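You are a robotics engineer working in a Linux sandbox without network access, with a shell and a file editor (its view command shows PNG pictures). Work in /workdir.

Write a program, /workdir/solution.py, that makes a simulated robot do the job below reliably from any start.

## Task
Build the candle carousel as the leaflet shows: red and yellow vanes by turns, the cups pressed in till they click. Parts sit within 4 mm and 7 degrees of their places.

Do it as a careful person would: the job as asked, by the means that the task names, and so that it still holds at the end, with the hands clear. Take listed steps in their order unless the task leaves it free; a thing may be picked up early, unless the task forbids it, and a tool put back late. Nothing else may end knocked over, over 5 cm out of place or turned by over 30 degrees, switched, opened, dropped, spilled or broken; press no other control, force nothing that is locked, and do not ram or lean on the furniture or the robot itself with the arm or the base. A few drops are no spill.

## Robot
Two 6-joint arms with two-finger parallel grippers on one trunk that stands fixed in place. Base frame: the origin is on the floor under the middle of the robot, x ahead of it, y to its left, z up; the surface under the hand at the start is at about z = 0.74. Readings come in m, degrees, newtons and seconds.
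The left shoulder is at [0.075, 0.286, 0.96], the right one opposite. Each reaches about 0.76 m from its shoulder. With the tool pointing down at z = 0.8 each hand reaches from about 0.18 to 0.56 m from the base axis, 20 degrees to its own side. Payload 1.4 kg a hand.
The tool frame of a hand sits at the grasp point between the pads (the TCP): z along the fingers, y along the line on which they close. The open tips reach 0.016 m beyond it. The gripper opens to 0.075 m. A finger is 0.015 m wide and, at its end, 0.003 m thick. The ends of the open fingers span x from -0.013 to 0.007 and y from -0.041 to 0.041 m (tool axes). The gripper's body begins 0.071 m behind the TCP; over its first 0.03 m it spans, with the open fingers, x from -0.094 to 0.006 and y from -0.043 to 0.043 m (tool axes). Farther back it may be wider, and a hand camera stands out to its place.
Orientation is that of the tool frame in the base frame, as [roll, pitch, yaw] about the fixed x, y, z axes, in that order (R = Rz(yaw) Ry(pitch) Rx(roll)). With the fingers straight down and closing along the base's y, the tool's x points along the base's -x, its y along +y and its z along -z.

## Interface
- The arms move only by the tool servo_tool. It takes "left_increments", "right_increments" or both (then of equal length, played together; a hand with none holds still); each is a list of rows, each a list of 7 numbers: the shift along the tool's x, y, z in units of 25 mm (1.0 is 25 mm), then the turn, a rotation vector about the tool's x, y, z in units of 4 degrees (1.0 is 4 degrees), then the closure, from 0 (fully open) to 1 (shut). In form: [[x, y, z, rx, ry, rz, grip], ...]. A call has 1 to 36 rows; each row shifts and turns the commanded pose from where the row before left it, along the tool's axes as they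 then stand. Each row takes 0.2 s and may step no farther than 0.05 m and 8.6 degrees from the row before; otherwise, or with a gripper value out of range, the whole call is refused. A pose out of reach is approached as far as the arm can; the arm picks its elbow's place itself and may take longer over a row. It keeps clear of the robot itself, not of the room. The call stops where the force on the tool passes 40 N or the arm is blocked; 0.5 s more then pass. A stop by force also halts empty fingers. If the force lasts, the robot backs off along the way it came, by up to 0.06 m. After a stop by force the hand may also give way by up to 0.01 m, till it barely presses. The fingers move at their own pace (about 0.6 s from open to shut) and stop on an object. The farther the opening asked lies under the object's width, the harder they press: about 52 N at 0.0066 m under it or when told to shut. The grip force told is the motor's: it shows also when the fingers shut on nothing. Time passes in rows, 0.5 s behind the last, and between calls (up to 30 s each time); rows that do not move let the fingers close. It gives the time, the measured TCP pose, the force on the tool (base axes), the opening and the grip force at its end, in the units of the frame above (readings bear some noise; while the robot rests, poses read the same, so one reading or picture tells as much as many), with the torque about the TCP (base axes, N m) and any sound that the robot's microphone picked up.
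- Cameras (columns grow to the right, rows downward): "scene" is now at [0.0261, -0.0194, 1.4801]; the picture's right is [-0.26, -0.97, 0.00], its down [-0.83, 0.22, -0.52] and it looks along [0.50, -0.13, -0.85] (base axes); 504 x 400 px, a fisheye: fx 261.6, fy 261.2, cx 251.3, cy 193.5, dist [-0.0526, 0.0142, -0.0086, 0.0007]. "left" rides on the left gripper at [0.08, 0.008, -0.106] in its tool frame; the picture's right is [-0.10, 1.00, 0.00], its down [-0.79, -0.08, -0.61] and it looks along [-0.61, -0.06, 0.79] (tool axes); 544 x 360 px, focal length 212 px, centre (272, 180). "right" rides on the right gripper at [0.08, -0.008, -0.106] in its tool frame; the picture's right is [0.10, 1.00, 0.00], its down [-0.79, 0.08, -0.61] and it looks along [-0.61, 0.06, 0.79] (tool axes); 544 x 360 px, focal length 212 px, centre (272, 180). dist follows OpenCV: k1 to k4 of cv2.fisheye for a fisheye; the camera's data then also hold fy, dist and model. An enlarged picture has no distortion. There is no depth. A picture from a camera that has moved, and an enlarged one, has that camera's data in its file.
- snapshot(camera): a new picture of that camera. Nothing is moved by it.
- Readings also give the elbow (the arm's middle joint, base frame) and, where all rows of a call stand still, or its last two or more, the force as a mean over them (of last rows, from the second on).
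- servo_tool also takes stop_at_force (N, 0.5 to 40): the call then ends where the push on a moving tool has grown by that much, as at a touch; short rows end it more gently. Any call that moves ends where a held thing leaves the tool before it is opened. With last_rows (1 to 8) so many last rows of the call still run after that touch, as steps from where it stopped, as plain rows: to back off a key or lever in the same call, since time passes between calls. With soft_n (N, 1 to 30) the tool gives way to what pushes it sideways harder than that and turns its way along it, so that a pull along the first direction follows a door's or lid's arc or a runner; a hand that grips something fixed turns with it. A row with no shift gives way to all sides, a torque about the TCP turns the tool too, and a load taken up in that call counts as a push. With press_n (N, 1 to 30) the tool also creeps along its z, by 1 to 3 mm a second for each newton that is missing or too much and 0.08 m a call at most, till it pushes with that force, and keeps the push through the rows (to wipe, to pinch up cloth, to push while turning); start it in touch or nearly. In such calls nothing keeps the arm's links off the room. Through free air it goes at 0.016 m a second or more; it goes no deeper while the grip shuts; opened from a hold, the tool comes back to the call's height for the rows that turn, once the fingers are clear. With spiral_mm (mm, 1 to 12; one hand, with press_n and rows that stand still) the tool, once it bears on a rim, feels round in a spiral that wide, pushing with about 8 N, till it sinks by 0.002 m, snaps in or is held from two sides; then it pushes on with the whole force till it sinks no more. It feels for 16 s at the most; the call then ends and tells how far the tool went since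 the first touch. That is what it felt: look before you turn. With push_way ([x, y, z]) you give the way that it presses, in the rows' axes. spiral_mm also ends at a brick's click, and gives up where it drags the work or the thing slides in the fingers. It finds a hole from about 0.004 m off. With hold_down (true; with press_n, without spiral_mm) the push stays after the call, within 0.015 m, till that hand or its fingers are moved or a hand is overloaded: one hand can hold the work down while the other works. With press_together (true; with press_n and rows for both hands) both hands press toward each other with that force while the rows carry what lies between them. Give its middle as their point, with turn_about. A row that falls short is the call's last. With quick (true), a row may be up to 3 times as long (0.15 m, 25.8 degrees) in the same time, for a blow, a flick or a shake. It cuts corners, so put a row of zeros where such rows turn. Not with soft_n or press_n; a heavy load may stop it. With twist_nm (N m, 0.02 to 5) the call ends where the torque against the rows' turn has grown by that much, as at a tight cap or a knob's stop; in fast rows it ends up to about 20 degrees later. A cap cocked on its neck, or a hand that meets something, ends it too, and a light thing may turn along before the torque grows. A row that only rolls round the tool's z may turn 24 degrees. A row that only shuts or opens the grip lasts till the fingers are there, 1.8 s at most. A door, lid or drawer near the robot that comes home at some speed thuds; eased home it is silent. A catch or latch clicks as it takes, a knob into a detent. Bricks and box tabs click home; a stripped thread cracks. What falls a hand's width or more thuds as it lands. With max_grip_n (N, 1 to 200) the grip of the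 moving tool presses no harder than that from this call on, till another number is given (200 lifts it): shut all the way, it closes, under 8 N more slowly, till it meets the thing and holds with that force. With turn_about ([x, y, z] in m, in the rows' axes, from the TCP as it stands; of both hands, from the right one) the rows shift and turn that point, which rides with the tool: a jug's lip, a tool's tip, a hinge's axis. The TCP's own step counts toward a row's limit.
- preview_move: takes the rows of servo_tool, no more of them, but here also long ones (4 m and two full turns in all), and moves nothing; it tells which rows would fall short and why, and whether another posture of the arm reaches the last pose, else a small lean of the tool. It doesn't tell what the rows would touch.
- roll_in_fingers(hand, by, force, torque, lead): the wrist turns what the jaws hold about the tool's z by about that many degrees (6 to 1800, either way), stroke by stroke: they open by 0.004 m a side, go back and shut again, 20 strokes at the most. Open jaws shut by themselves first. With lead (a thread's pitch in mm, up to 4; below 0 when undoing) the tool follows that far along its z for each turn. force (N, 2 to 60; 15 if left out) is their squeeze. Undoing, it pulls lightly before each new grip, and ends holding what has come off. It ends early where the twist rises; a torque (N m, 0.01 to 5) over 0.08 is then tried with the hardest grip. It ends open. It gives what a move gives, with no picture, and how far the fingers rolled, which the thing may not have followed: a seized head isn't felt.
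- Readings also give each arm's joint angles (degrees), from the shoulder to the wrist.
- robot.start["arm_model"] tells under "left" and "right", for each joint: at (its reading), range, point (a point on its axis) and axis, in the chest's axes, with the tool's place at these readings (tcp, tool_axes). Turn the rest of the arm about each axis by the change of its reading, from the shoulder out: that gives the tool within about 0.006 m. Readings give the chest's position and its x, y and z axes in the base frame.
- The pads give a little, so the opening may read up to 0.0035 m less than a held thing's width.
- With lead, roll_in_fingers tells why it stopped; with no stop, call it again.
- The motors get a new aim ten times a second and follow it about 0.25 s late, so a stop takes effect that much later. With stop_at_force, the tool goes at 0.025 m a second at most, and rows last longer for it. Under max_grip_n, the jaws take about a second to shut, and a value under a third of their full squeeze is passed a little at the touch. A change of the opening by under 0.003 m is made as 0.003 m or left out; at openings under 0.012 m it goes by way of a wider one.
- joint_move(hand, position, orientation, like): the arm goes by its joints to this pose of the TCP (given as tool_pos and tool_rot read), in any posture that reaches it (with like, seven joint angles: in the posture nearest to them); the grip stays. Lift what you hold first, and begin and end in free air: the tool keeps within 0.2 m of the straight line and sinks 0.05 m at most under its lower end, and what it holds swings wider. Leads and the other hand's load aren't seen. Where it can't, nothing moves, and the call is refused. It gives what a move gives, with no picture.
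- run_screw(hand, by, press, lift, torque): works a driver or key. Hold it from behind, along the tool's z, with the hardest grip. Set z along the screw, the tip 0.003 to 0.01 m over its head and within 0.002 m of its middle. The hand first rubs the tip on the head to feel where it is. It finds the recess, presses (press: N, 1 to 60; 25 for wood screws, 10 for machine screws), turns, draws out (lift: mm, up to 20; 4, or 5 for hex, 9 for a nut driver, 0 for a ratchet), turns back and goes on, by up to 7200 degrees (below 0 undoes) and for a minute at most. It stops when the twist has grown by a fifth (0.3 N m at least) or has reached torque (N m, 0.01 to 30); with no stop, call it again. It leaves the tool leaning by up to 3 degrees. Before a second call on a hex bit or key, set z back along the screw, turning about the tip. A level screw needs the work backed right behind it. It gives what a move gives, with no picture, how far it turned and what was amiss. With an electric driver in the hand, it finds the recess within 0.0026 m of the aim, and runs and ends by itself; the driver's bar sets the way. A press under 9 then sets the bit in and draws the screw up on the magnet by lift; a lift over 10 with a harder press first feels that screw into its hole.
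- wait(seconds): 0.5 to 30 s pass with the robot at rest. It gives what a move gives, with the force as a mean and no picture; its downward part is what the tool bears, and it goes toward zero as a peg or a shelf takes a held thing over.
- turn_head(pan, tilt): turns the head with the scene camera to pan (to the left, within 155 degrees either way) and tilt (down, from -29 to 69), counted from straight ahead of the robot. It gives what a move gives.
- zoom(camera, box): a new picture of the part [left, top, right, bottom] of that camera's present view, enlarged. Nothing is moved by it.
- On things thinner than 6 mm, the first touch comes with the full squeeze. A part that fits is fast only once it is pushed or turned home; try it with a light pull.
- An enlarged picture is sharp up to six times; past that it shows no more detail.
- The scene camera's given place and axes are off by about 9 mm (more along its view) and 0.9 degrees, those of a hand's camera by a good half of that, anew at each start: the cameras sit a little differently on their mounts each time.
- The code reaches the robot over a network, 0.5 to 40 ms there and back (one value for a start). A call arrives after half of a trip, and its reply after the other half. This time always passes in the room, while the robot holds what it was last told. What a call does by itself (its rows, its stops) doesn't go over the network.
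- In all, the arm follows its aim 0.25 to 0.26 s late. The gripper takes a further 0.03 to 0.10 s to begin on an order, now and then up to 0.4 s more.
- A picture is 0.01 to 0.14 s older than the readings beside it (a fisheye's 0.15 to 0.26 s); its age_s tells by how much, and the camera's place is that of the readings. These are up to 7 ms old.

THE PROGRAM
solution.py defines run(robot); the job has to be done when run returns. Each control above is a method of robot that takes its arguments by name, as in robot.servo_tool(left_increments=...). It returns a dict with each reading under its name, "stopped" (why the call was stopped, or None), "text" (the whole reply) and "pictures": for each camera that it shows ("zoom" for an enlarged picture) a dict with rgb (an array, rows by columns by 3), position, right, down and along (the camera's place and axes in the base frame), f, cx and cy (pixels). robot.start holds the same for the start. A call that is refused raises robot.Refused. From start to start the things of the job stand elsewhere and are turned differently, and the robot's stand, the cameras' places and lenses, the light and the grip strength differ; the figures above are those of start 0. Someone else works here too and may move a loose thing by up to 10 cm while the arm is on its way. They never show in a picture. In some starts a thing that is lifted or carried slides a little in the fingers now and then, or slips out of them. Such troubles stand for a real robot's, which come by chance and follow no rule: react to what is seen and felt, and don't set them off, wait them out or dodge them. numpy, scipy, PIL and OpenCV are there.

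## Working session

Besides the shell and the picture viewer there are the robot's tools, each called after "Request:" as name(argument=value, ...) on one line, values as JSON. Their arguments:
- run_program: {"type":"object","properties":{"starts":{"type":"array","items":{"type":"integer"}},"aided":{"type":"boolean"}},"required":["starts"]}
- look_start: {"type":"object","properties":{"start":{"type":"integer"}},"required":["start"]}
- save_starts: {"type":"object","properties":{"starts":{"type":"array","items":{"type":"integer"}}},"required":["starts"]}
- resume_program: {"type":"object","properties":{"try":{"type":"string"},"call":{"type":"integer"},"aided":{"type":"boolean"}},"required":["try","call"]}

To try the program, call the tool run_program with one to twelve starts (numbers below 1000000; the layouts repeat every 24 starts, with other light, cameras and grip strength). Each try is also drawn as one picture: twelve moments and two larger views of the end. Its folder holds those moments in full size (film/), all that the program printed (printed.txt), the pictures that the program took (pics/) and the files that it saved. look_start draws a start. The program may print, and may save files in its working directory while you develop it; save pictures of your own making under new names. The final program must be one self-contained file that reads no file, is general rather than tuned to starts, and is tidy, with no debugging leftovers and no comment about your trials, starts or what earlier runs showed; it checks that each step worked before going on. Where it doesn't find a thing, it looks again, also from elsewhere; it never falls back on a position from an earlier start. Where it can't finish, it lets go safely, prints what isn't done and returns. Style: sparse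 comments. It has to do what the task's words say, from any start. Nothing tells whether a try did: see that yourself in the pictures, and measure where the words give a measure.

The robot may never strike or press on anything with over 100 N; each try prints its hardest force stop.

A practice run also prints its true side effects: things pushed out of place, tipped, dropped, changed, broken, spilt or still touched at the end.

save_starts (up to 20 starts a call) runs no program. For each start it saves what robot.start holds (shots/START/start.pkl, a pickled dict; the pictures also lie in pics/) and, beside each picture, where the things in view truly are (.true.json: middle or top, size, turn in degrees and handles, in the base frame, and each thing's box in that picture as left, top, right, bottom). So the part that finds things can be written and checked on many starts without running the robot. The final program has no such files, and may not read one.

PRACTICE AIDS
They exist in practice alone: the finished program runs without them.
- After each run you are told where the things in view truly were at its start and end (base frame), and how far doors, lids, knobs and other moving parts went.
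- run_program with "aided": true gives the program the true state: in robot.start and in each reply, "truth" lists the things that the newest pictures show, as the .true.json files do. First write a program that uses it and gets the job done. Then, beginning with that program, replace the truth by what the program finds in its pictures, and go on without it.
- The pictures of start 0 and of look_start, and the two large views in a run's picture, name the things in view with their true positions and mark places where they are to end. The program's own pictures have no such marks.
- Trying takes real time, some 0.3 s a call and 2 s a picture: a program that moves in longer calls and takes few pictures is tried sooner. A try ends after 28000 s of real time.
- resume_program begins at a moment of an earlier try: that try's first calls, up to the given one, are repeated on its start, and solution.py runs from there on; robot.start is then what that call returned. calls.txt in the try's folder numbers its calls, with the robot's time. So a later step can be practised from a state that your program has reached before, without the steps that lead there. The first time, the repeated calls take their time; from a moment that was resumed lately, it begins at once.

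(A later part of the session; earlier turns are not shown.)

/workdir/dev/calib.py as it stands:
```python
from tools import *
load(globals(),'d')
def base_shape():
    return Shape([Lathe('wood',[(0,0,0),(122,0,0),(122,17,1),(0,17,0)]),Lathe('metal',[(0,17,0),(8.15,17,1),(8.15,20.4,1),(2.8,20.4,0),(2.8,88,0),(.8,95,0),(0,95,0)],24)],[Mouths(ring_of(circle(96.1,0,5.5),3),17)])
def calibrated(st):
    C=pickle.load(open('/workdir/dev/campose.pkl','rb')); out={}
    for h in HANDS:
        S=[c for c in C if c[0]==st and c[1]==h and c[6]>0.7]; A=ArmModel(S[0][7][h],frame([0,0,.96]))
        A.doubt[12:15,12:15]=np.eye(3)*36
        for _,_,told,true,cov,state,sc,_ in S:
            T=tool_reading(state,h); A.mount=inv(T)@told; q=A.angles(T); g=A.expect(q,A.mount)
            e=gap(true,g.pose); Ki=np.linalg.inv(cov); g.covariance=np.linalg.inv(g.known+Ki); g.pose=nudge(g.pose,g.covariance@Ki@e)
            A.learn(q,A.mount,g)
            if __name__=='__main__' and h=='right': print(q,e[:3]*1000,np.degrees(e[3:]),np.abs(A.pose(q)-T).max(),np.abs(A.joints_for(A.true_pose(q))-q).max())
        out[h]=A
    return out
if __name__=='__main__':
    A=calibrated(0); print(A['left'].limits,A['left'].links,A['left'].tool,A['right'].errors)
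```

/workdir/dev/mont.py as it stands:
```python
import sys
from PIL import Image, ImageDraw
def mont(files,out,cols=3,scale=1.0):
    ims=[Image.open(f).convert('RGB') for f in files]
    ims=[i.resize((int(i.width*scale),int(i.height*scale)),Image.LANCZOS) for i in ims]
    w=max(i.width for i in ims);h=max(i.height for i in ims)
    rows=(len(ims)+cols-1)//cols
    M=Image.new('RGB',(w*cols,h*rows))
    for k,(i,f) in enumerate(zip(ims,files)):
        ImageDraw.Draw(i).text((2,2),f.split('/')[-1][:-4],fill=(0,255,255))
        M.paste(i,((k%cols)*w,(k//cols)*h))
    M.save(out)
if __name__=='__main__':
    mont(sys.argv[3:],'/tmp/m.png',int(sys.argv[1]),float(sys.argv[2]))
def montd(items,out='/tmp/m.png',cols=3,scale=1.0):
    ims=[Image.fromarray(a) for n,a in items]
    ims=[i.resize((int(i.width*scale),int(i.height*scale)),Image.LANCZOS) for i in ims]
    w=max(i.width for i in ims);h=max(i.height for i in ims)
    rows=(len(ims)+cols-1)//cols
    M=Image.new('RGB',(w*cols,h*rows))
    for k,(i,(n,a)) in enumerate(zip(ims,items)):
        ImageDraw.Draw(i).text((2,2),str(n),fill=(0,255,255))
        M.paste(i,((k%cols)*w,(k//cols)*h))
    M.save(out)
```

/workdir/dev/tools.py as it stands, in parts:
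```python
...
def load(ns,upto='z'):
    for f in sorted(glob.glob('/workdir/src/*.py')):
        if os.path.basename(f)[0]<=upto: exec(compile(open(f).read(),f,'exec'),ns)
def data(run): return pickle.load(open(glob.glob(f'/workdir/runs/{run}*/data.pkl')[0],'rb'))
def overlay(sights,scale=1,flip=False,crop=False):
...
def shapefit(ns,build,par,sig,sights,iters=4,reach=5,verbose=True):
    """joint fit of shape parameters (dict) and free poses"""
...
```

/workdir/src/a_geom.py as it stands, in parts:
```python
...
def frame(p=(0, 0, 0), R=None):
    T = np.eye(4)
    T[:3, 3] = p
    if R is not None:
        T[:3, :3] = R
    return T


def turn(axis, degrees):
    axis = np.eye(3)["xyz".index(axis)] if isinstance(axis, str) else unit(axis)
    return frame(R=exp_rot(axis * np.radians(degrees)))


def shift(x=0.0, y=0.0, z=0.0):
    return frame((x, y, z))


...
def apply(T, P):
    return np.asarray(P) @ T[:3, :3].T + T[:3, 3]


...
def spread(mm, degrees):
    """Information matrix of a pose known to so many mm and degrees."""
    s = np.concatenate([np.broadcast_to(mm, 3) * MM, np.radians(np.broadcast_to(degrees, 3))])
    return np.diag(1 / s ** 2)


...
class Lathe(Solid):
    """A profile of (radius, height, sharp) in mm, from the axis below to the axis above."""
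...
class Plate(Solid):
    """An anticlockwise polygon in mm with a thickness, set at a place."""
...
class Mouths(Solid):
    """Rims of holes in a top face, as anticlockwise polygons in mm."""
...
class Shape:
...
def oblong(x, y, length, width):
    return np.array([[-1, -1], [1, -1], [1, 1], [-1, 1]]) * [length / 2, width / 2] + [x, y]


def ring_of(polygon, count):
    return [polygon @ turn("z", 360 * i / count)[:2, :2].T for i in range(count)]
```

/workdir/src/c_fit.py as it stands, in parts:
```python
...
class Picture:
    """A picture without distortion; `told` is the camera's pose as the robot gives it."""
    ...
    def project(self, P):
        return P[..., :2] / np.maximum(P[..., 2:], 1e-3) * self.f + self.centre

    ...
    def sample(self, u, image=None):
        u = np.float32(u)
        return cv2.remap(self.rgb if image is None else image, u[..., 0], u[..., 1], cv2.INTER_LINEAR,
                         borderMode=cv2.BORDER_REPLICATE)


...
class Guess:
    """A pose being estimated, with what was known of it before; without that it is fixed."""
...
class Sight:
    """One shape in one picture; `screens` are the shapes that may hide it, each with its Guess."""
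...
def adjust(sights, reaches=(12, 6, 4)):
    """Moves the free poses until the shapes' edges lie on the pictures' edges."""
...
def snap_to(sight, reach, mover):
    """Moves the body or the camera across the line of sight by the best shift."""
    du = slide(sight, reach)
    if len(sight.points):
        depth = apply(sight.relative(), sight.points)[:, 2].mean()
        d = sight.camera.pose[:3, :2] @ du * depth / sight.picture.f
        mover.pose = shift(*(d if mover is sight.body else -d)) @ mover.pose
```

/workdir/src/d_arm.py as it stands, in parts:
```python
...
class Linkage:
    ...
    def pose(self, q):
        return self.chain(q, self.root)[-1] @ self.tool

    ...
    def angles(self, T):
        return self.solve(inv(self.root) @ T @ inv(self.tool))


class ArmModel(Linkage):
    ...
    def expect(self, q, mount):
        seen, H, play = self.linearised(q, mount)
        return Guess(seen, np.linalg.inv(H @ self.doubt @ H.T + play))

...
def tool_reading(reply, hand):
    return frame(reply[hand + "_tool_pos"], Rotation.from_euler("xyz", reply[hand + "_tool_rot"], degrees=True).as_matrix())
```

View /tmp/m.png

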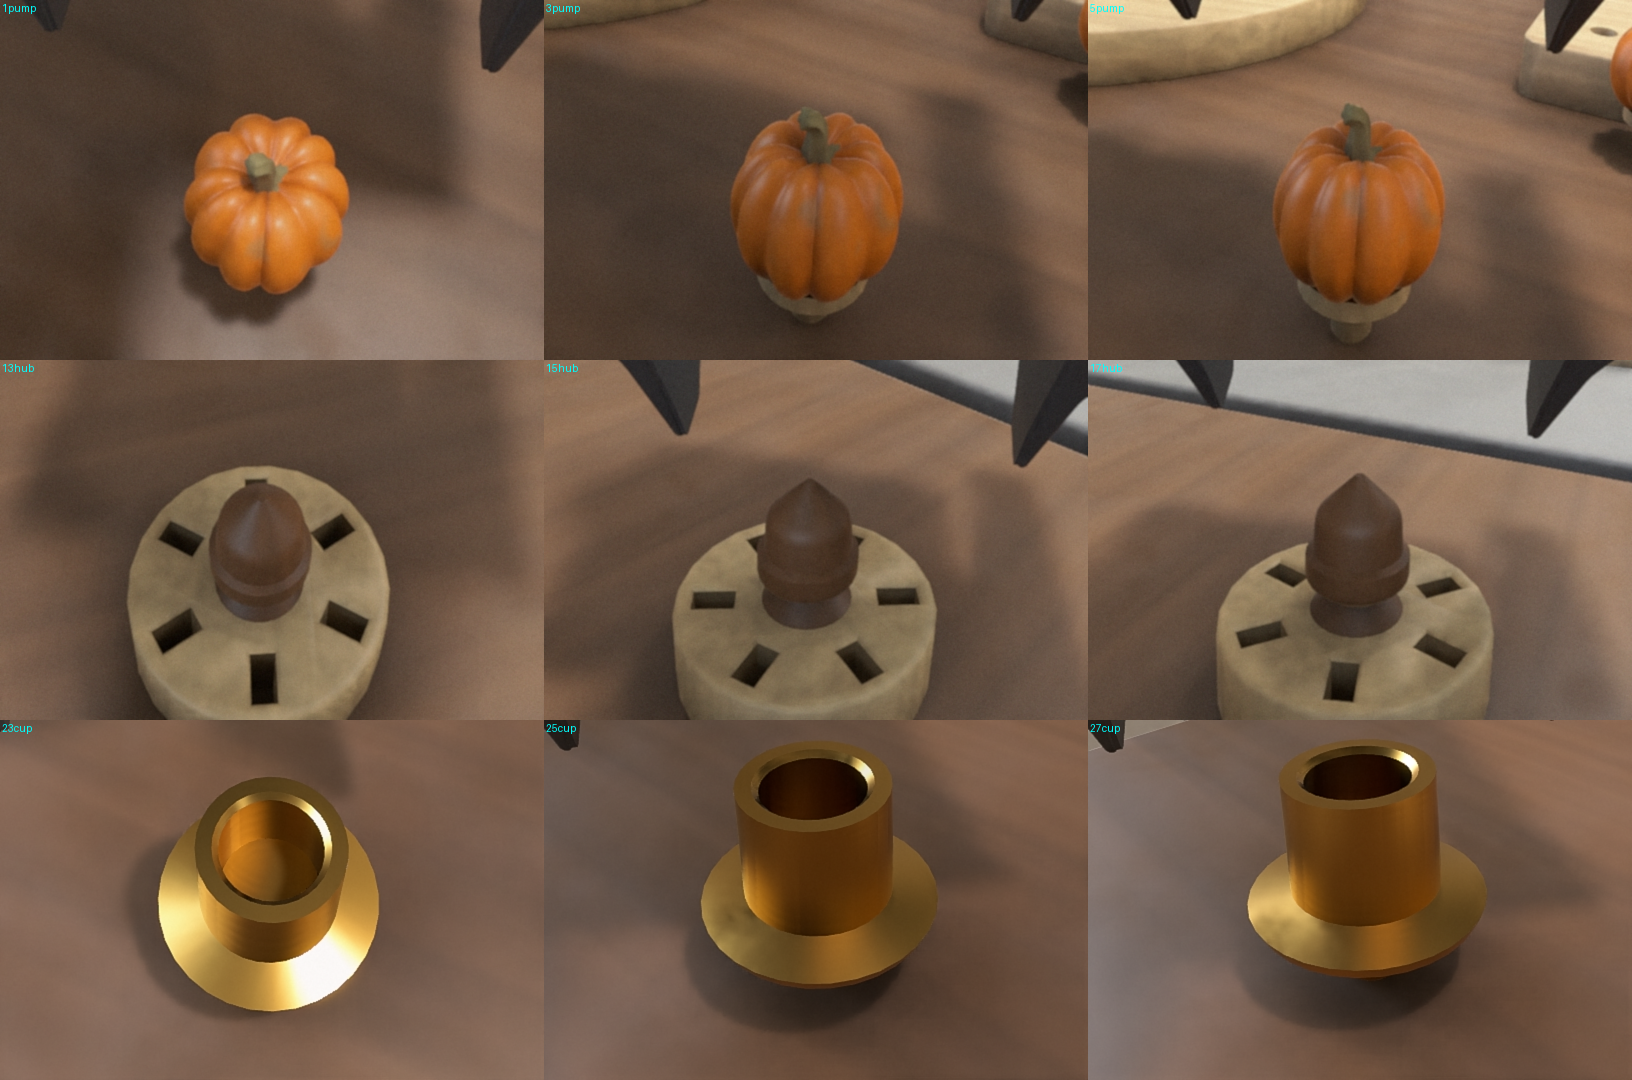

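View /tmp/m2.png

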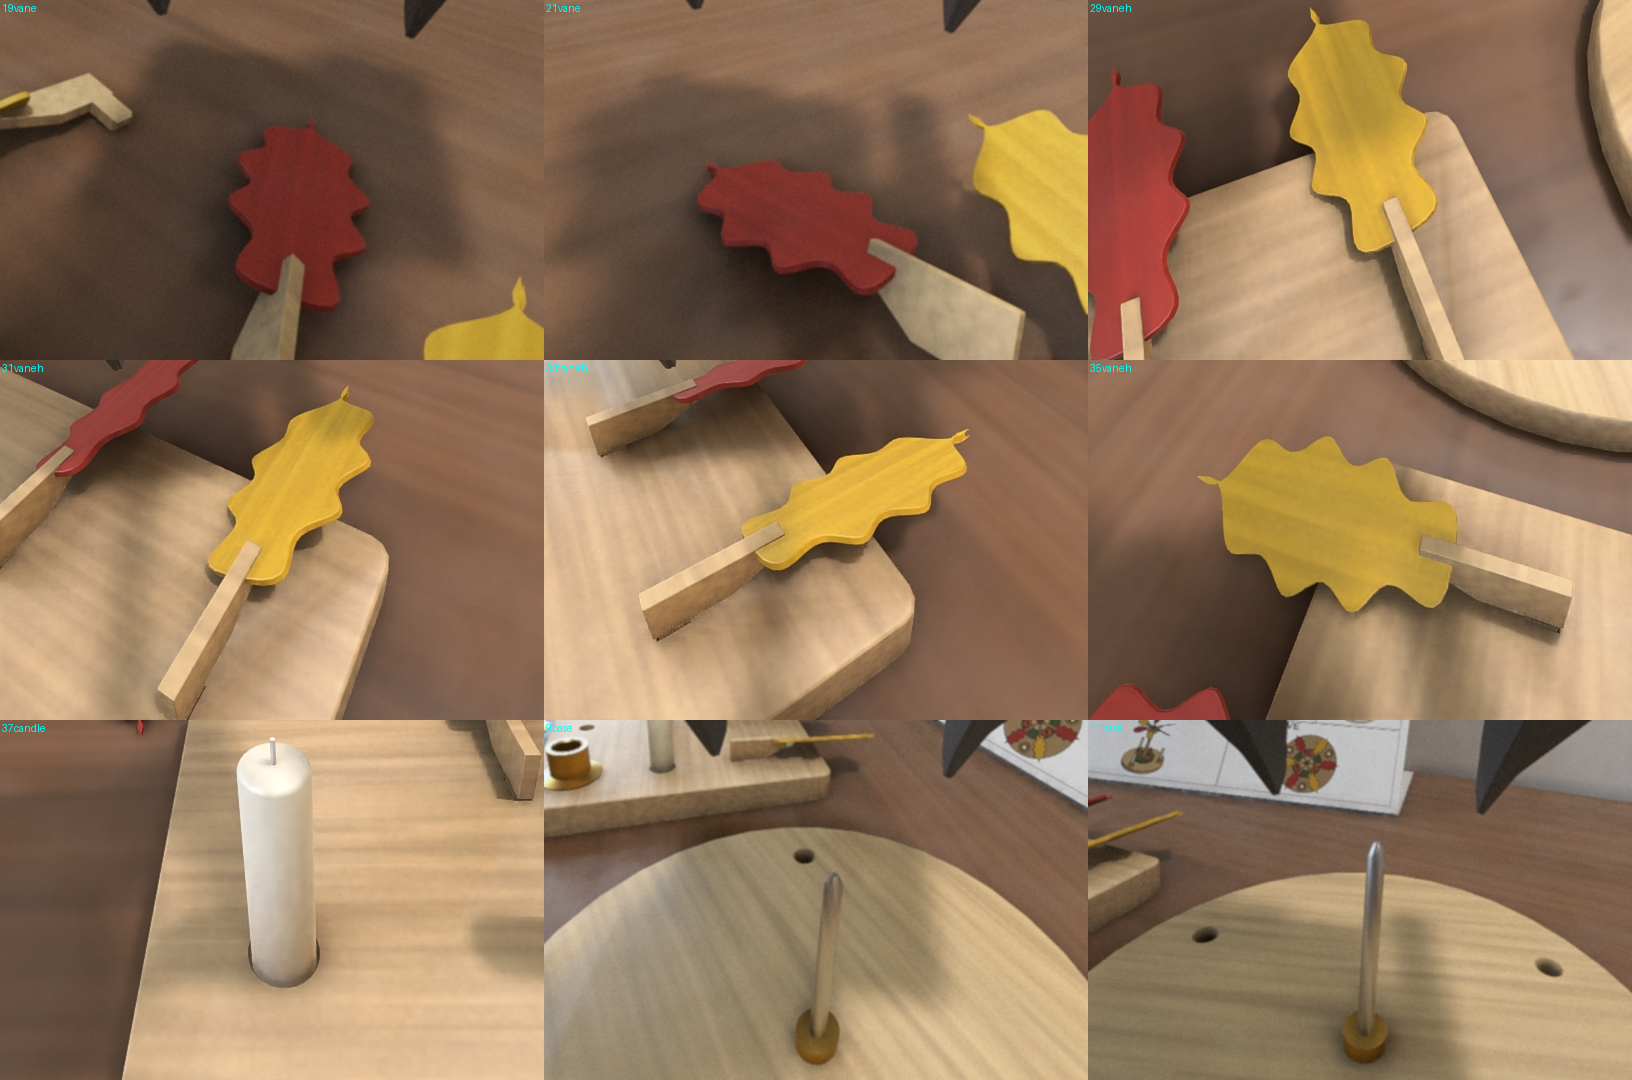

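```bash
cd /workdir; cat > dev/fit_lathes.py <<'E'
from calib import *
import calib
globals().update({k:v for k,v in calib.__dict__.items() if not k.startswith('__')})
A=calibrated(0); d=data('008_start0'); D=d['D']
def sights(idx,sh,body):
    out=[]
    for i in idx:
        n,h,c,state,_=D[i]; pic=Picture(c); T=tool_reading(state,h); q=A[h].angles(T); g=A[h].expect(q,inv(T)@pic.told)
        g.known=np.linalg.inv(np.linalg.inv(g.known)+np.linalg.inv(spread(1,.3)))
        s=Sight(pic,g,sh,body,count=400); snap_to(s,30,g); adjust([s],(12,8,4)); out.append(s)
    return out
def cup(p):
    return Shape([Lathe('brass',[(0,0,0),(5,0,0),(5,10,0),(p['ur'],10,0),(p['ur'],p['uz'],0),(19,p['dz'],1),(p['R'],p['cz'],1),(p['R'],35,1),(p['m'],35,1),(p['b'],p['bz'],1),(p['b'],p['fz'],1),(0,p['fz'],0)])])
def hub(p):
    h=p['h']
    return Shape([Lathe('wood',[(0,0,0),(29,0,0),(29,h,1),(0,h,0)]),
      Lathe('dark',[(0,h,0),(p['k0'],h,1),(p['k1'],p['z1'],0),(p['k2'],p['z2'],0),(p['k2'],p['z3'],0),(p['k3'],p['z3']+.3,0),(p['k4'],p['z4'],0),(p['k5'],p['z5'],0),(0.3,48,0),(0,48,0)])],
      [Mouths(ring_of(oblong(p['sr'],0,p['sl'],p['sw']),6),h)])
def pump(p):
    return Shape([Lathe('orange',[(0,p['cz1'],0),(p['r0'],p['cz1']+1,0),(p['r1'],20,0),(p['r2'],25,0),(p['r3'],30,0),(p['r4'],35,0),(p['r5'],39,0),(p['r6'],p['top'],0),(0,p['top']-2,0)]),
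       Lathe('wood',[(0,0,0),(p['pr']-1,0,0),(p['pr'],1,0),(p['pr'],p['cz0'],0),(p['cr'],p['cz0'],1),(p['cr'],p['cz1'],0),(0,p['cz1'],0)])])
def candle(p):
    return Shape([Lathe('wax',[(0,0,0),(p['r'],0,0),(p['r'],p['h'],0),(p['r2'],p['h2'],0),(0,p['h2']+.5,0)]),Lathe('wax',[(0,p['h2'],0),(.6,p['h2'],0),(.6,82,0),(0,82,0)],8)])
ims=[]
for name,build,par,idx,pos,yaw in (
  ('cup',cup,dict(ur=16,uz=12,dz=15,R=11.5,cz=17,m=9.5,b=8.4,bz=33.5,fz=19),(23,25,27),(.294,.304,.74),0),
  ('hub',hub,dict(h=20,k0=9,k1=6,z1=24,k2=10,z2=28,z3=33,k3=9,k4=8.5,z4=39,k5=6,z5=43,sr=20,sl=9,sw=5),(13,15,17),(.548,-.479,.74),-73),
  ('pump',pump,dict(cz0=10,cz1=14,r0=11,r1=14,r2=16,r3=16,r4=14.5,r5=12,r6=8,top=42,pr=4.5,cr=12),(1,3,5),(.326,-.275,.74),0),
  ('candle',candle,dict(r=7.9,h=73,r2=5,h2=76),(37,),(.402,.205,.746),0)):
    best=None
    for yy in ((yaw,yaw+30) if name=='hub' else (yaw,)):
      for P in ([pos] if name!='pump' else [pos,(.308,-.197,.74),(.412,-.248,.74)]) if name!='cup' else [pos,(.309,.453,.74)]:
        body=Guess(frame(P)@turn('z',yy),spread([.5,.5,.01],[.01,.01,1]))
        try: S=sights(idx,build(par),body)
        except Exception as e: continue
        sc=np.mean([s.score for s in S])
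        if best is None or sc>best[0]: best=(sc,S,P,yy)
    S=best[1]; print(name,best[0],best[2:])
    for r in (10,6,4): par=shapefit(globals(),build,par,{'*':2},S,reach=r,verbose=r==4)
    ims+=[(name,overlay([s],flip=True)) for s in S]
montd(ims,cols=3)
E
cd dev; python3 fit_lathes.py
```

```text
cup 0.5030328298964145 ((0.309, 0.453, 0.74), 0)
score 0.79 ur=17.24(0.08) uz=10.97(0.19) dz=13.97(0.06) R=11.94(0.02) cz=15.98(0.07) m=9.33(0.03) b=8.31(0.03) bz=33.94(0.06) fz=18.96(0.24)
hub 0.6204545780159173 ((0.548, -0.479, 0.74), -73)
score 0.85 h=16.58(0.17) k0=9.58(0.05) k1=9.76(0.20) z1=23.16(0.60) k2=10.95(0.07) z2=25.92(0.36) z3=30.21(0.36) k3=10.84(0.15) k4=8.35(0.18) z4=39.66(0.37) k5=5.54(1.39) z5=42.57(1.45) sr=20.58(0.03) sl=9.29(0.05) sw=5.26(0.04)
pump 0.4554013373023194 ((0.412, -0.248, 0.74), 0)
score 0.93 cz0=11.97(0.37) cz1=13.05(0.52) r0=9.05(0.75) r1=15.00(0.71) r2=16.52(0.69) r3=16.19(0.68) r4=15.05(0.67) r5=12.61(0.72) r6=8.00(2.00) top=42.00(2.00) pr=4.50(2.00) cr=11.01(0.72)
candle 0.0 ((0.402, 0.205, 0.746), 0)
score nan r=7.90(2.00) h=73.00(2.00) r2=5.00(2.00) h2=76.00(2.00)
numpy/_core/fromnumeric.py:3860: RuntimeWarning: Mean of empty slice.
  return _methods._mean(a, axis=axis, dtype=dtype,
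numpy/_core/_methods.py:144: RuntimeWarning: invalid value encountered in scalar divide
  ret = ret.dtype.type(ret / rcount)
```

View /tmp/m.png

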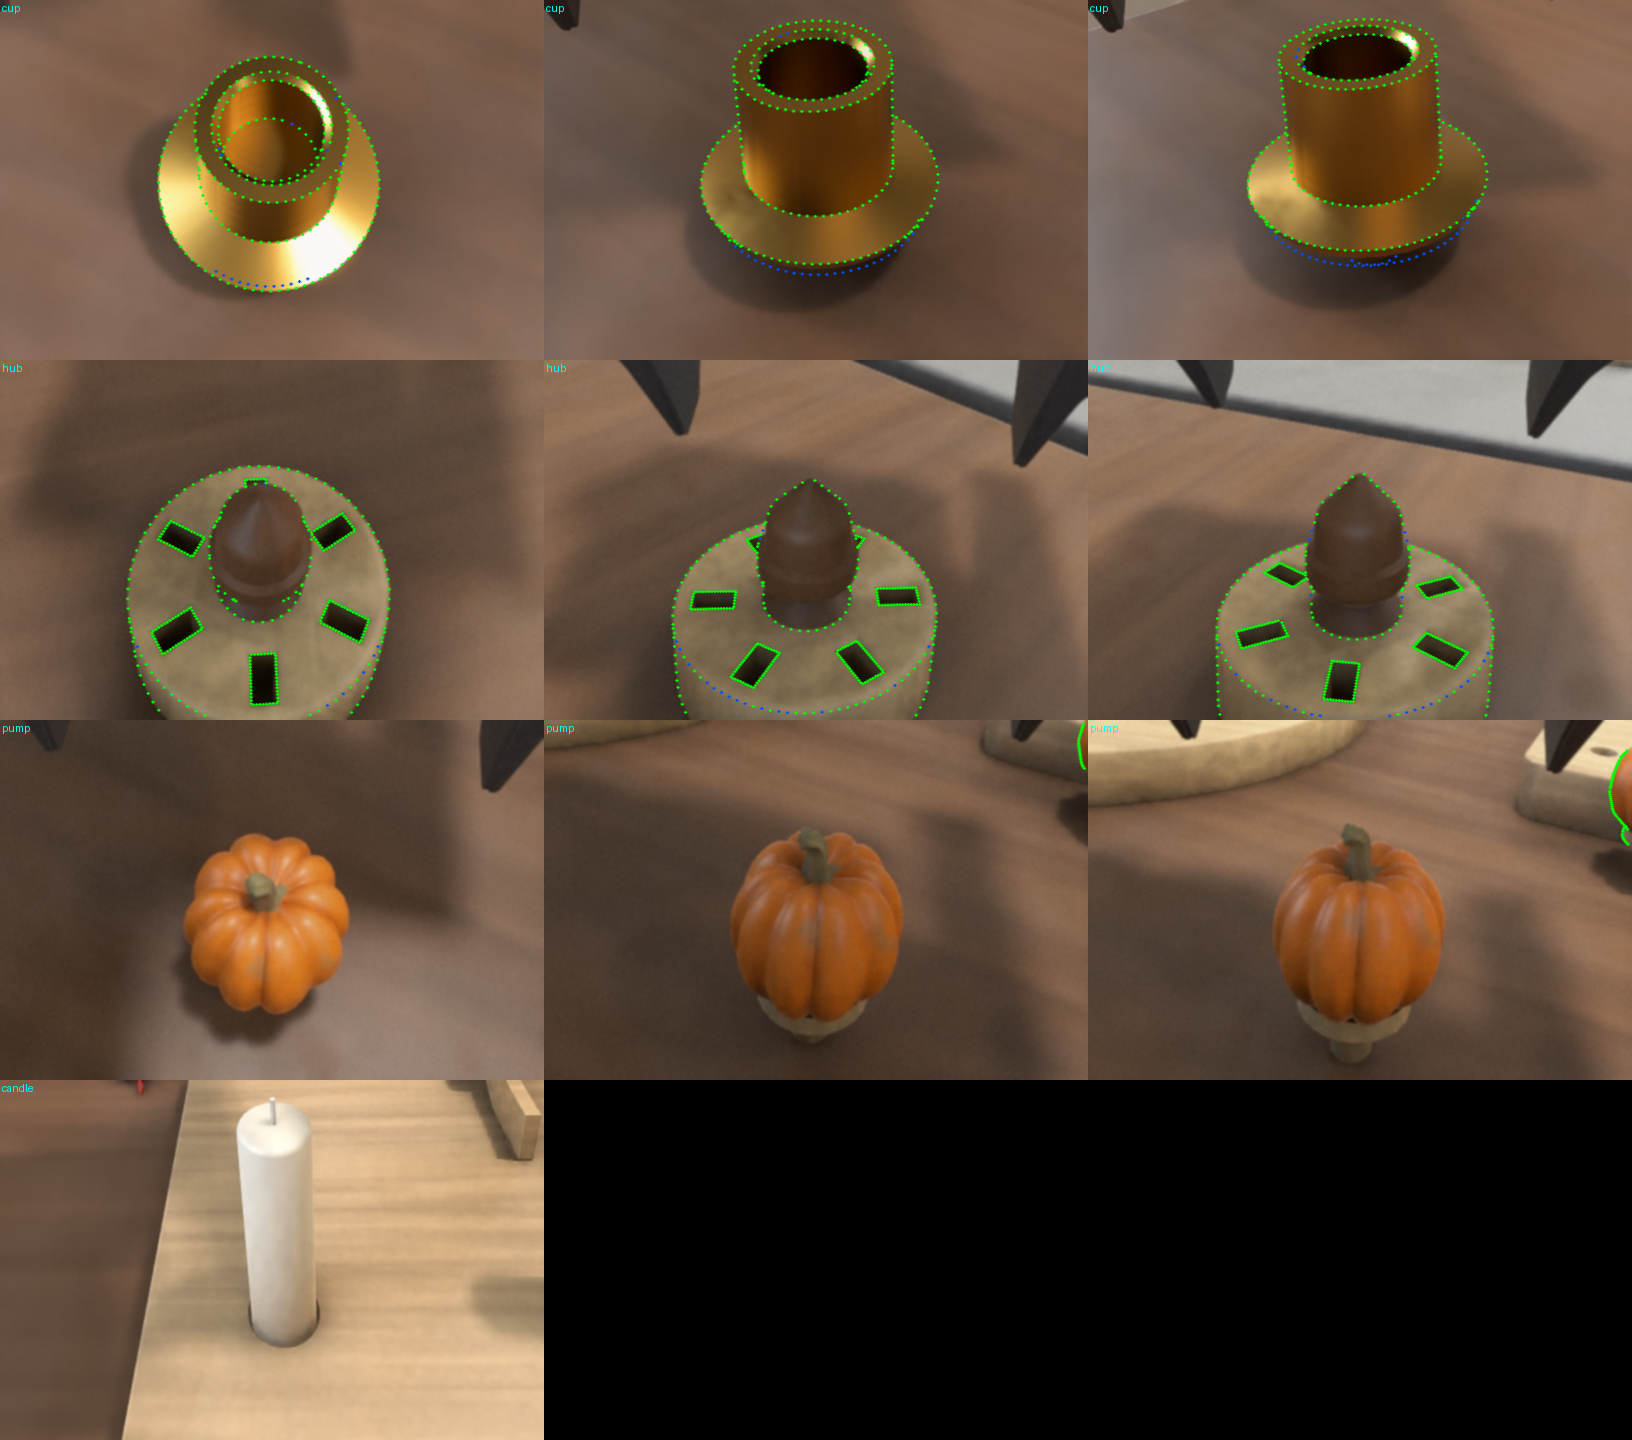

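```bash
cd /workdir/dev; cat > fit_vane0.py <<'E'
from calib import *
import calib
globals().update({k:v for k,v in calib.__dict__.items() if not k.startswith('__')})
from scipy.optimize import minimize
A=calibrated(0); d=data('008_start0'); D=d['D']
def cam(i):
    n,h,c,state,_=D[i]; pic=Picture(c); T=tool_reading(state,h); q=A[h].angles(T); return pic,A[h].expect(q,inv(T)@pic.told)
V=[cam(i) for i in (29,31,33,35)]
def ymask(p):
    r,g,b=np.moveaxis(p.rgb,-1,0); return cv2.GaussianBlur(((b<0.48*g)&(g>0.62*r)).astype(np.float32),(0,0),1.5)
M=[ymask(p) for p,g in V]
xs,ys=np.meshgrid(np.arange(-50,50,.25),np.arange(-35,35,.25)); G=np.stack([xs,ys,0*xs],-1)*MM
def plane(x): return frame([.53,.205,.775+x[0]*MM])@turn('y',-x[1])@turn('x',x[2])
def warp(x,k,im):
    p,g=V[k]; return p.sample(p.project(apply(inv(g.pose)@plane(x),G)),im)
def cost(x):
    W=np.array([warp(x,k,M[k]) for k in range(4)]); return W.var(0).sum()/W.mean(0).sum()
best=min((minimize(cost,[0,10,a],method='Nelder-Mead',options=dict(initial_simplex=np.array([0,10,a])+np.vstack([np.zeros(3),5*np.eye(3)]))) for a in (-30,30)),key=lambda r:r.fun); print(best.x,best.fun)
ims=[(k,np.clip(warp(best.x,k,V[k][0].rgb),0,255).astype(np.uint8)[::-1].copy()) for k in range(4)]
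# side view on the stem's plane
xs,zs=np.meshgrid(np.arange(440,540,.25),np.arange(800,730,-.25))
for k,y in ((2,202.5),(3,207.5)):
    p,g=V[k]; ims.append((k,np.clip(p.sample(p.project(apply(inv(g.pose),np.stack([xs,0*xs+y,zs],-1)*MM))),0,255).astype(np.uint8)))
montd(ims,cols=2,scale=1.6)
m=(warp(best.x,3,M[3])>0.5).astype(np.uint8); c=max(cv2.findContours(m,0,1)[0],key=len)[:,0]*0.25+[-50,-35]
pickle.dump((best.x,c),open('/tmp/leaf.pkl','wb'))
E
python3 fit_vane0.py
```

```text
[ -2.05  -1.52 -23.2 ] 0.015142192132771015
```

View /tmp/m.png

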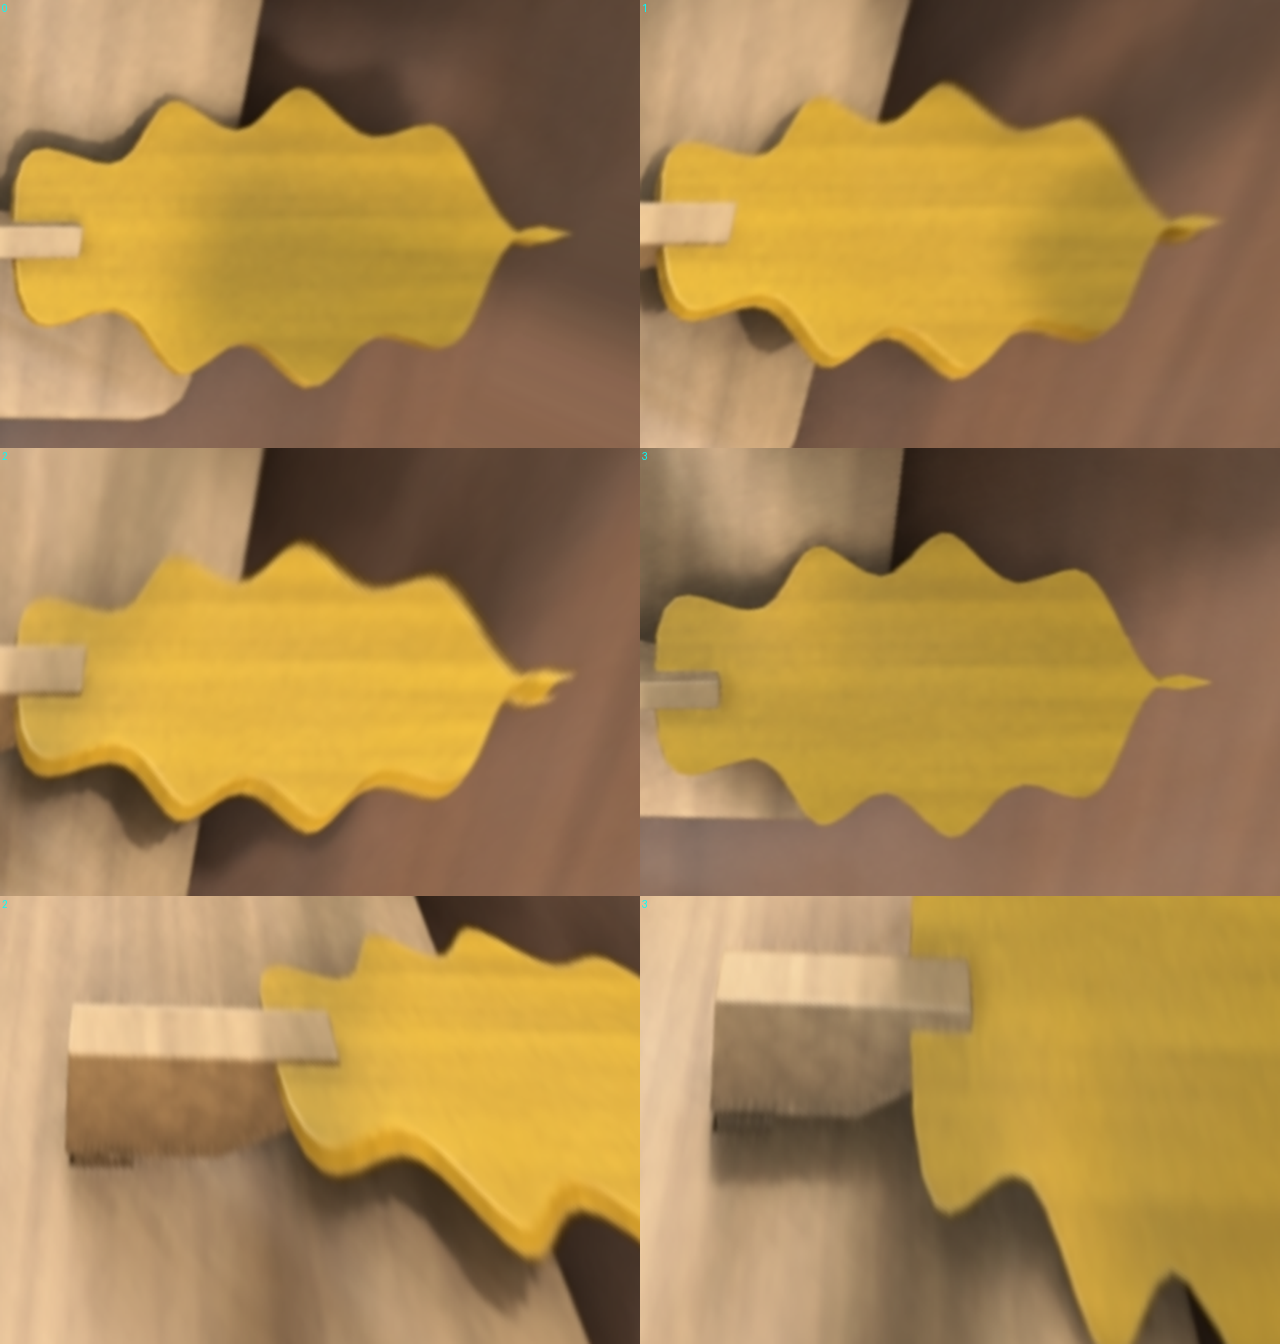

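```bash
cd /workdir/dev; python3 -c "
from tools import *
ims=[]
for st in (0,1,5,9):
    D,T=data(f'006_start{st}')
    print(st,[(x[0]) for x in D][:3],len(D[0]))
    for x in D:
        c=[y for y in x if isinstance(y,dict) and 'rgb' in y][0]
        ims.append((f'{st} {x[0]}',c['rgb']))
print(len(ims))
montd(ims[:24],cols=6,scale=0.55)
"
```

```text
0 ['scene', 'red leaf vane tilt 42 yaw -168', 'yellow leaf vane tilt 3 yaw 0'] 2
1 ['scene', 'red leaf vane tilt 12 yaw -39', 'yellow leaf vane tilt 3 yaw 2'] 2
5 ['scene', 'red leaf vane tilt 28 yaw -56', 'yellow leaf vane tilt 3 yaw -13'] 2
9 ['scene', 'red leaf vane tilt 53 yaw 65', 'yellow leaf vane tilt 3 yaw 3'] 2
32
```

View /tmp/m.png

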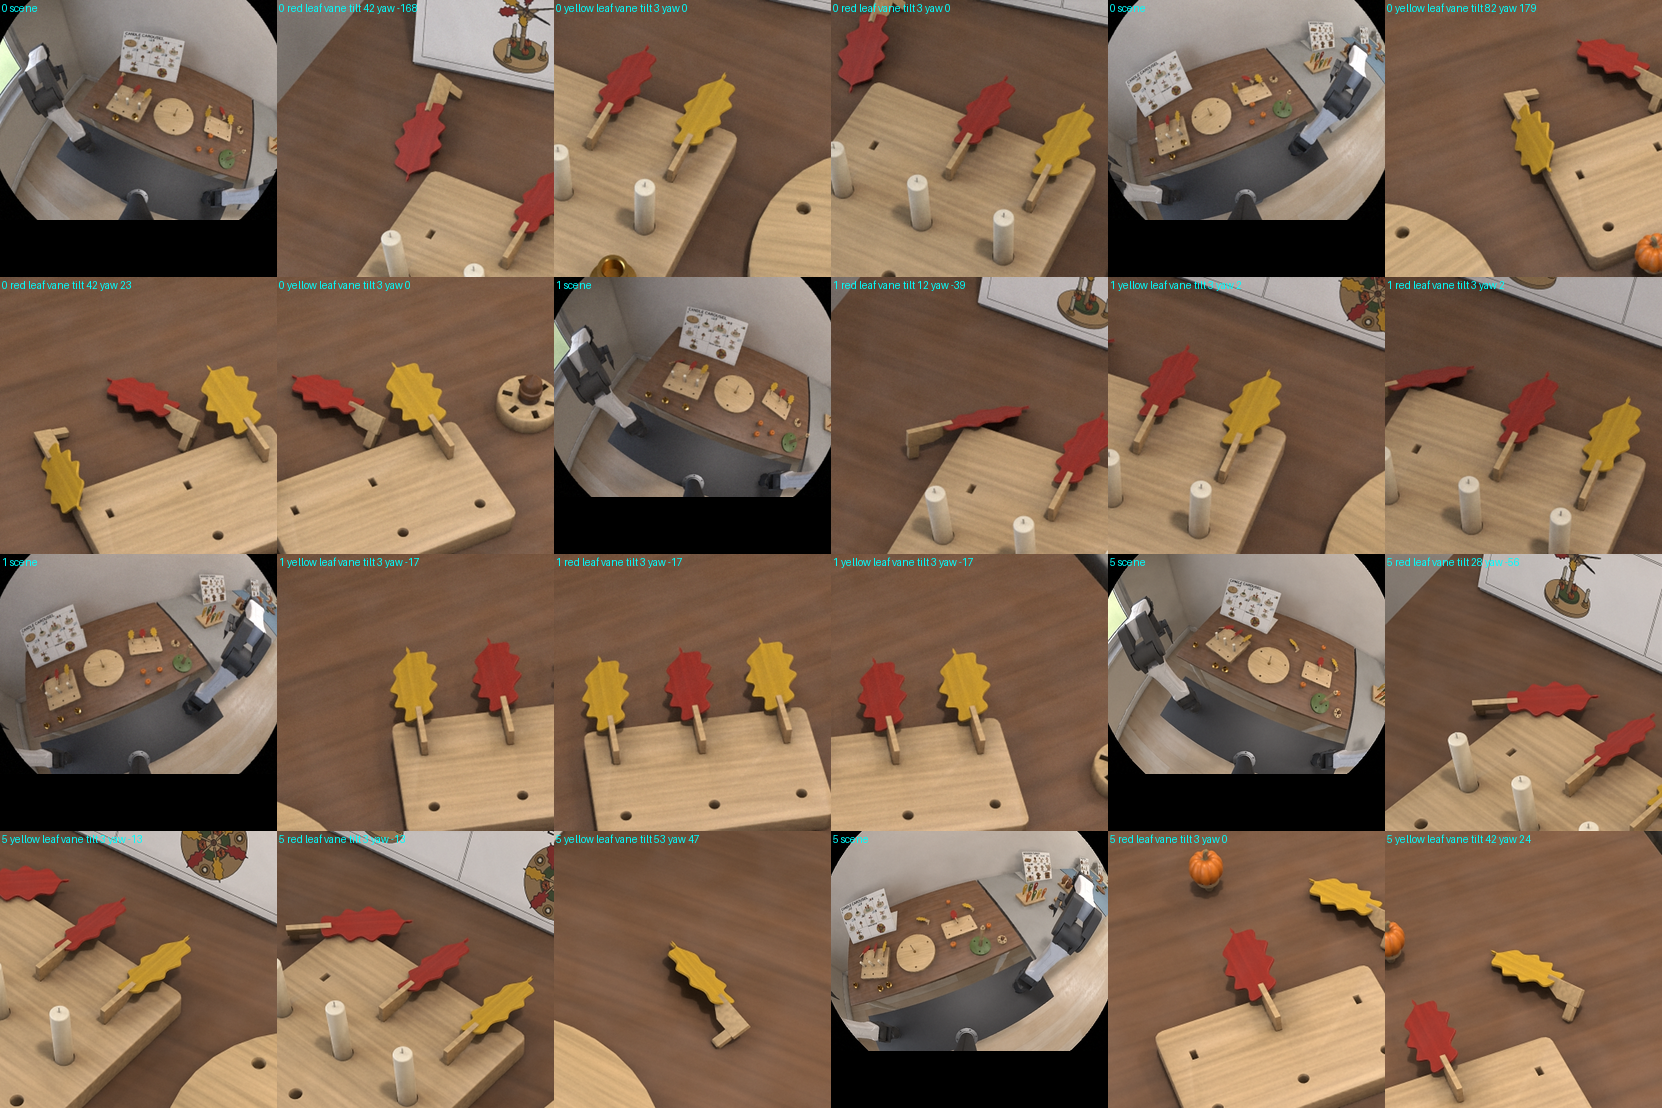

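```bash
cd /workdir/dev; cat > fit_vane.py <<'E'
from calib import *
import calib
globals().update({k:v for k,v in calib.__dict__.items() if not k.startswith('__')})
A=calibrated(0); d=data('008_start0'); D=d['D']
x0,c=pickle.load(open('/tmp/leaf.pkl','rb'))
XS=np.array([0,1.2,3,5.5,10,14.5,17.5,21,23.5,26,29,33,36.5,40,43,45.5,48,52,56,60,65,68,71,74.5,78])
xl=c[:,0].min(); print(xl,c[:,0].max())
par=dict(lx=28,lz=13,tw=-24,rise=0,lt=2.5,st=4.8,b=-4.5,pw=4.3,pl=12,top=16,top2=16,ex=38,ez=10,kx=19,ch=1,tip=86)
for i,x in enumerate(XS):
    m=np.abs(c[:,0]-xl-max(x,.5))<.4; par[f'y{i}']=(c[m,1].max()-c[m,1].min())/2
def build(p):
    half=[(x,p[f'y{i}']) for i,x in enumerate(XS)]+[(82,1.1)]
    leaf=[(x,-y) for x,y in half]+[(p['tip'],0)]+half[::-1]
    stem=[(-p['pw']+p['ch'],-p['pl']),(p['pw']-p['ch'],-p['pl']),(p['pw'],-p['pl']+p['ch']),(p['pw'],0),(p['kx'],0),(p['ex'],p['ez']),(p['ex'],p['top2']),(-p['pw'],p['top']),(-p['pw'],-p['pl']+p['ch'])]
    return Shape([Plate('wood',stem,p['st'],turn('x',90)),Plate('leaf',leaf,p['lt'],shift(p['lx']*MM,0,p['lz']*MM)@turn('y',-p['rise'])@turn('x',p['tw']),sharp=False)])
def cam(i):
    n,h,c,state,_=D[i]; pic=Picture(c); T=tool_reading(state,h); q=A[h].angles(T); g=A[h].expect(q,inv(T)@pic.told)
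    g.known=np.linalg.inv(np.linalg.inv(g.known)+np.linalg.inv(spread(.7,.2))); return pic,g
sh=build(par)
board=Shape([Plate('wood',oblong(0,0,400,400),20)])
body=Guess(frame([.455,.205,.759])@turn('y',2),spread([2,1,2],[2,2,1])); bg=Guess(frame([.45,.2,.7495]))
S=[Sight(*cam(i),sh,body,[(board,bg)],400) for i in (29,31,33,35)]
for s in S: snap_to(s,20,s.camera)
adjust(S,(12,8,5))
def best_pose(views,centre,yaw,tilt):
    best=None
    for roll in (tilt,-tilt):
      for dy in (-12,0,12):
        for pitch in (-8,0,8):
            R=turn('z',yaw+dy)@turn('y',pitch)@turn('x',roll); b=Guess(frame(centre)@R@shift(-.0545,0,-.009),spread([15,15,3],15))
            SS=[Sight(p,Guess(g.prior,g.known),sh,b,(),300) for p,g in views]; snap_to(SS[0],40,b); adjust(SS,(16,10,6,4))
            sc=np.mean([s.score for s in SS])
            if best is None or sc>best[0]: best=(sc,SS)
    print(best[0]); return best[1]
S+=best_pose([cam(19),cam(21)],[.623,-.311,.747],23,42)
for st in (0,1,5,9):
    DD,T=data(f'006_start{st}'); T=[t for t in T if 'vane' in t['name']]
    for n,cc in DD:
        if 'vane' not in n or 'tilt 3 ' in n: continue
        t=[t for t in T if n==f"{t['name']} tilt {t['tilt']} yaw {t['yaw']:.0f}"][0]; pic=Picture(cc)
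        SS=best_pose([(pic,Guess(pic.told,spread(8,.6)))],t['centre'],t['yaw'],t['tilt'])
        if SS[0].score>.6: S+=SS
for r in (6,5,4,4): par=shapefit(globals(),build,par,{'*':1.5,'b':0,'tw':4,'rise':2,'kx':4,'ez':4},S,reach=r,verbose=r==4,iters=3)
montd([(i,overlay([s],scale=1 if i<6 else 2,crop=True)) for i,s in enumerate(S)],cols=4,scale=.8)
pickle.dump(par,open('vane_par.pkl','wb'))
for s in S: print(Rotation.from_matrix(s.body.pose[:3,:3]).as_euler('xyz',degrees=True),s.body.pose[:3,3]*1000,s.score)
E
python3 fit_vane.py
```

```text
-47.25 37.0
0.7205417586582931
0.8126354286395305
0.7798306453447612
0.715894874074615
0.8461543441219667
0.7672307423045945
0.8053625589877501
0.7272408320642512
0.709857082595931
0.7430642105607671
score 0.88 lx=27.55(0.09) lz=13.01(0.08) tw=-31.02(0.14) rise=-1.89(0.20) lt=1.90(0.07) st=4.78(0.03) pw=4.81(0.04) pl=14.02(0.12) top=17.75(0.09) top2=16.19(0.11) ex=36.95(0.10) ez=8.40(0.20) kx=18.94(0.25) ch=1.40(0.19) tip=85.53(0.20) y0=7.95(0.34) y1=12.00(0.14) y2=13.79(0.09) y3=14.13(0.08) y4=12.69(0.08) y5=11.61(0.08) y6=12.64(0.09) y7=17.20(0.12) y8=20.98(0.10) y9=21.91(0.10) y10=20.29(0.11) y11=17.53(0.10) y12=17.17(0.09) y13=19.78(0.10) y14=22.71(0.11) y15=23.92(0.10) y16=22.90(0.12) y17=18.85(0.12) y18=15.97(0.10) y19=16.21(0.09) y20=17.76(0.09) y21=17.26(0.12) y22=13.77(0.21) y23=5.86(0.24) y24=0.86(0.10)
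score 0.88 lx=27.56(0.09) lz=13.03(0.08) tw=-31.05(0.14) rise=-1.89(0.20) lt=1.92(0.07) st=4.79(0.03) pw=4.81(0.04) pl=13.97(0.12) top=17.76(0.09) top2=16.21(0.11) ex=36.95(0.10) ez=8.42(0.20) kx=18.91(0.25) ch=1.28(0.20) tip=85.63(0.21) y0=7.84(0.33) y1=11.97(0.14) y2=13.78(0.09) y3=14.13(0.08) y4=12.70(0.08) y5=11.60(0.08) y6=12.63(0.09) y7=17.16(0.12) y8=20.96(0.10) y9=21.91(0.10) y10=20.30(0.11) y11=17.52(0.10) y12=17.16(0.09) y13=19.74(0.11) y14=22.69(0.11) y15=23.91(0.11) y16=22.92(0.12) y17=18.88(0.13) y18=15.99(0.10) y19=16.20(0.08) y20=17.74(0.09) y21=17.33(0.12) y22=13.84(0.21) y23=5.96(0.25) y24=0.87(0.10)
[3.1  0.02 0.09] [455.46 204.28 760.18] 0.9314254383325214
[3.1  0.02 0.09] [455.46 204.28 760.18] 0.8927476416230514
[3.1  0.02 0.09] [455.46 204.28 760.18] 0.897113460428248
[3.1  0.02 0.09] [455.46 204.28 760.18] 0.8636239577012076
[41.26  9.74 21.72] [ 571.61 -329.31  752.31] 0.860286686901226
[41.26  9.74 21.72] [ 571.61 -329.31  752.31] 0.8105714504380631
[  42.46    9.22 -169.95] [636.79 429.71 740.55] 0.8541127611498815
[ 82.09 -11.59 175.88] [ 642.39 -228.01  747.57] 0.8848170681075033
[42.65  9.08 21.7 ] [ 578.37 -336.79  740.67] 0.8782977083225609
[ -2.21   8.04 -39.38] [492.78 407.78 751.46] 0.8907002258375142
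[ 26.38   1.42 -57.41] [586.58 506.62 757.63] 0.8674269330898106
[54.36  5.63 44.82] [638.03 -39.83 751.51] 0.917277814097723
[43.11  9.64 22.35] [ 613.85 -334.02  749.24] 0.8964351627339627
[53.36  5.42 64.13] [512.57 428.69 752.38] 0.906605991187331
[  32.21   -1.11 -168.06] [ 730.09 -372.98  759.54] 0.8729507902369579
```

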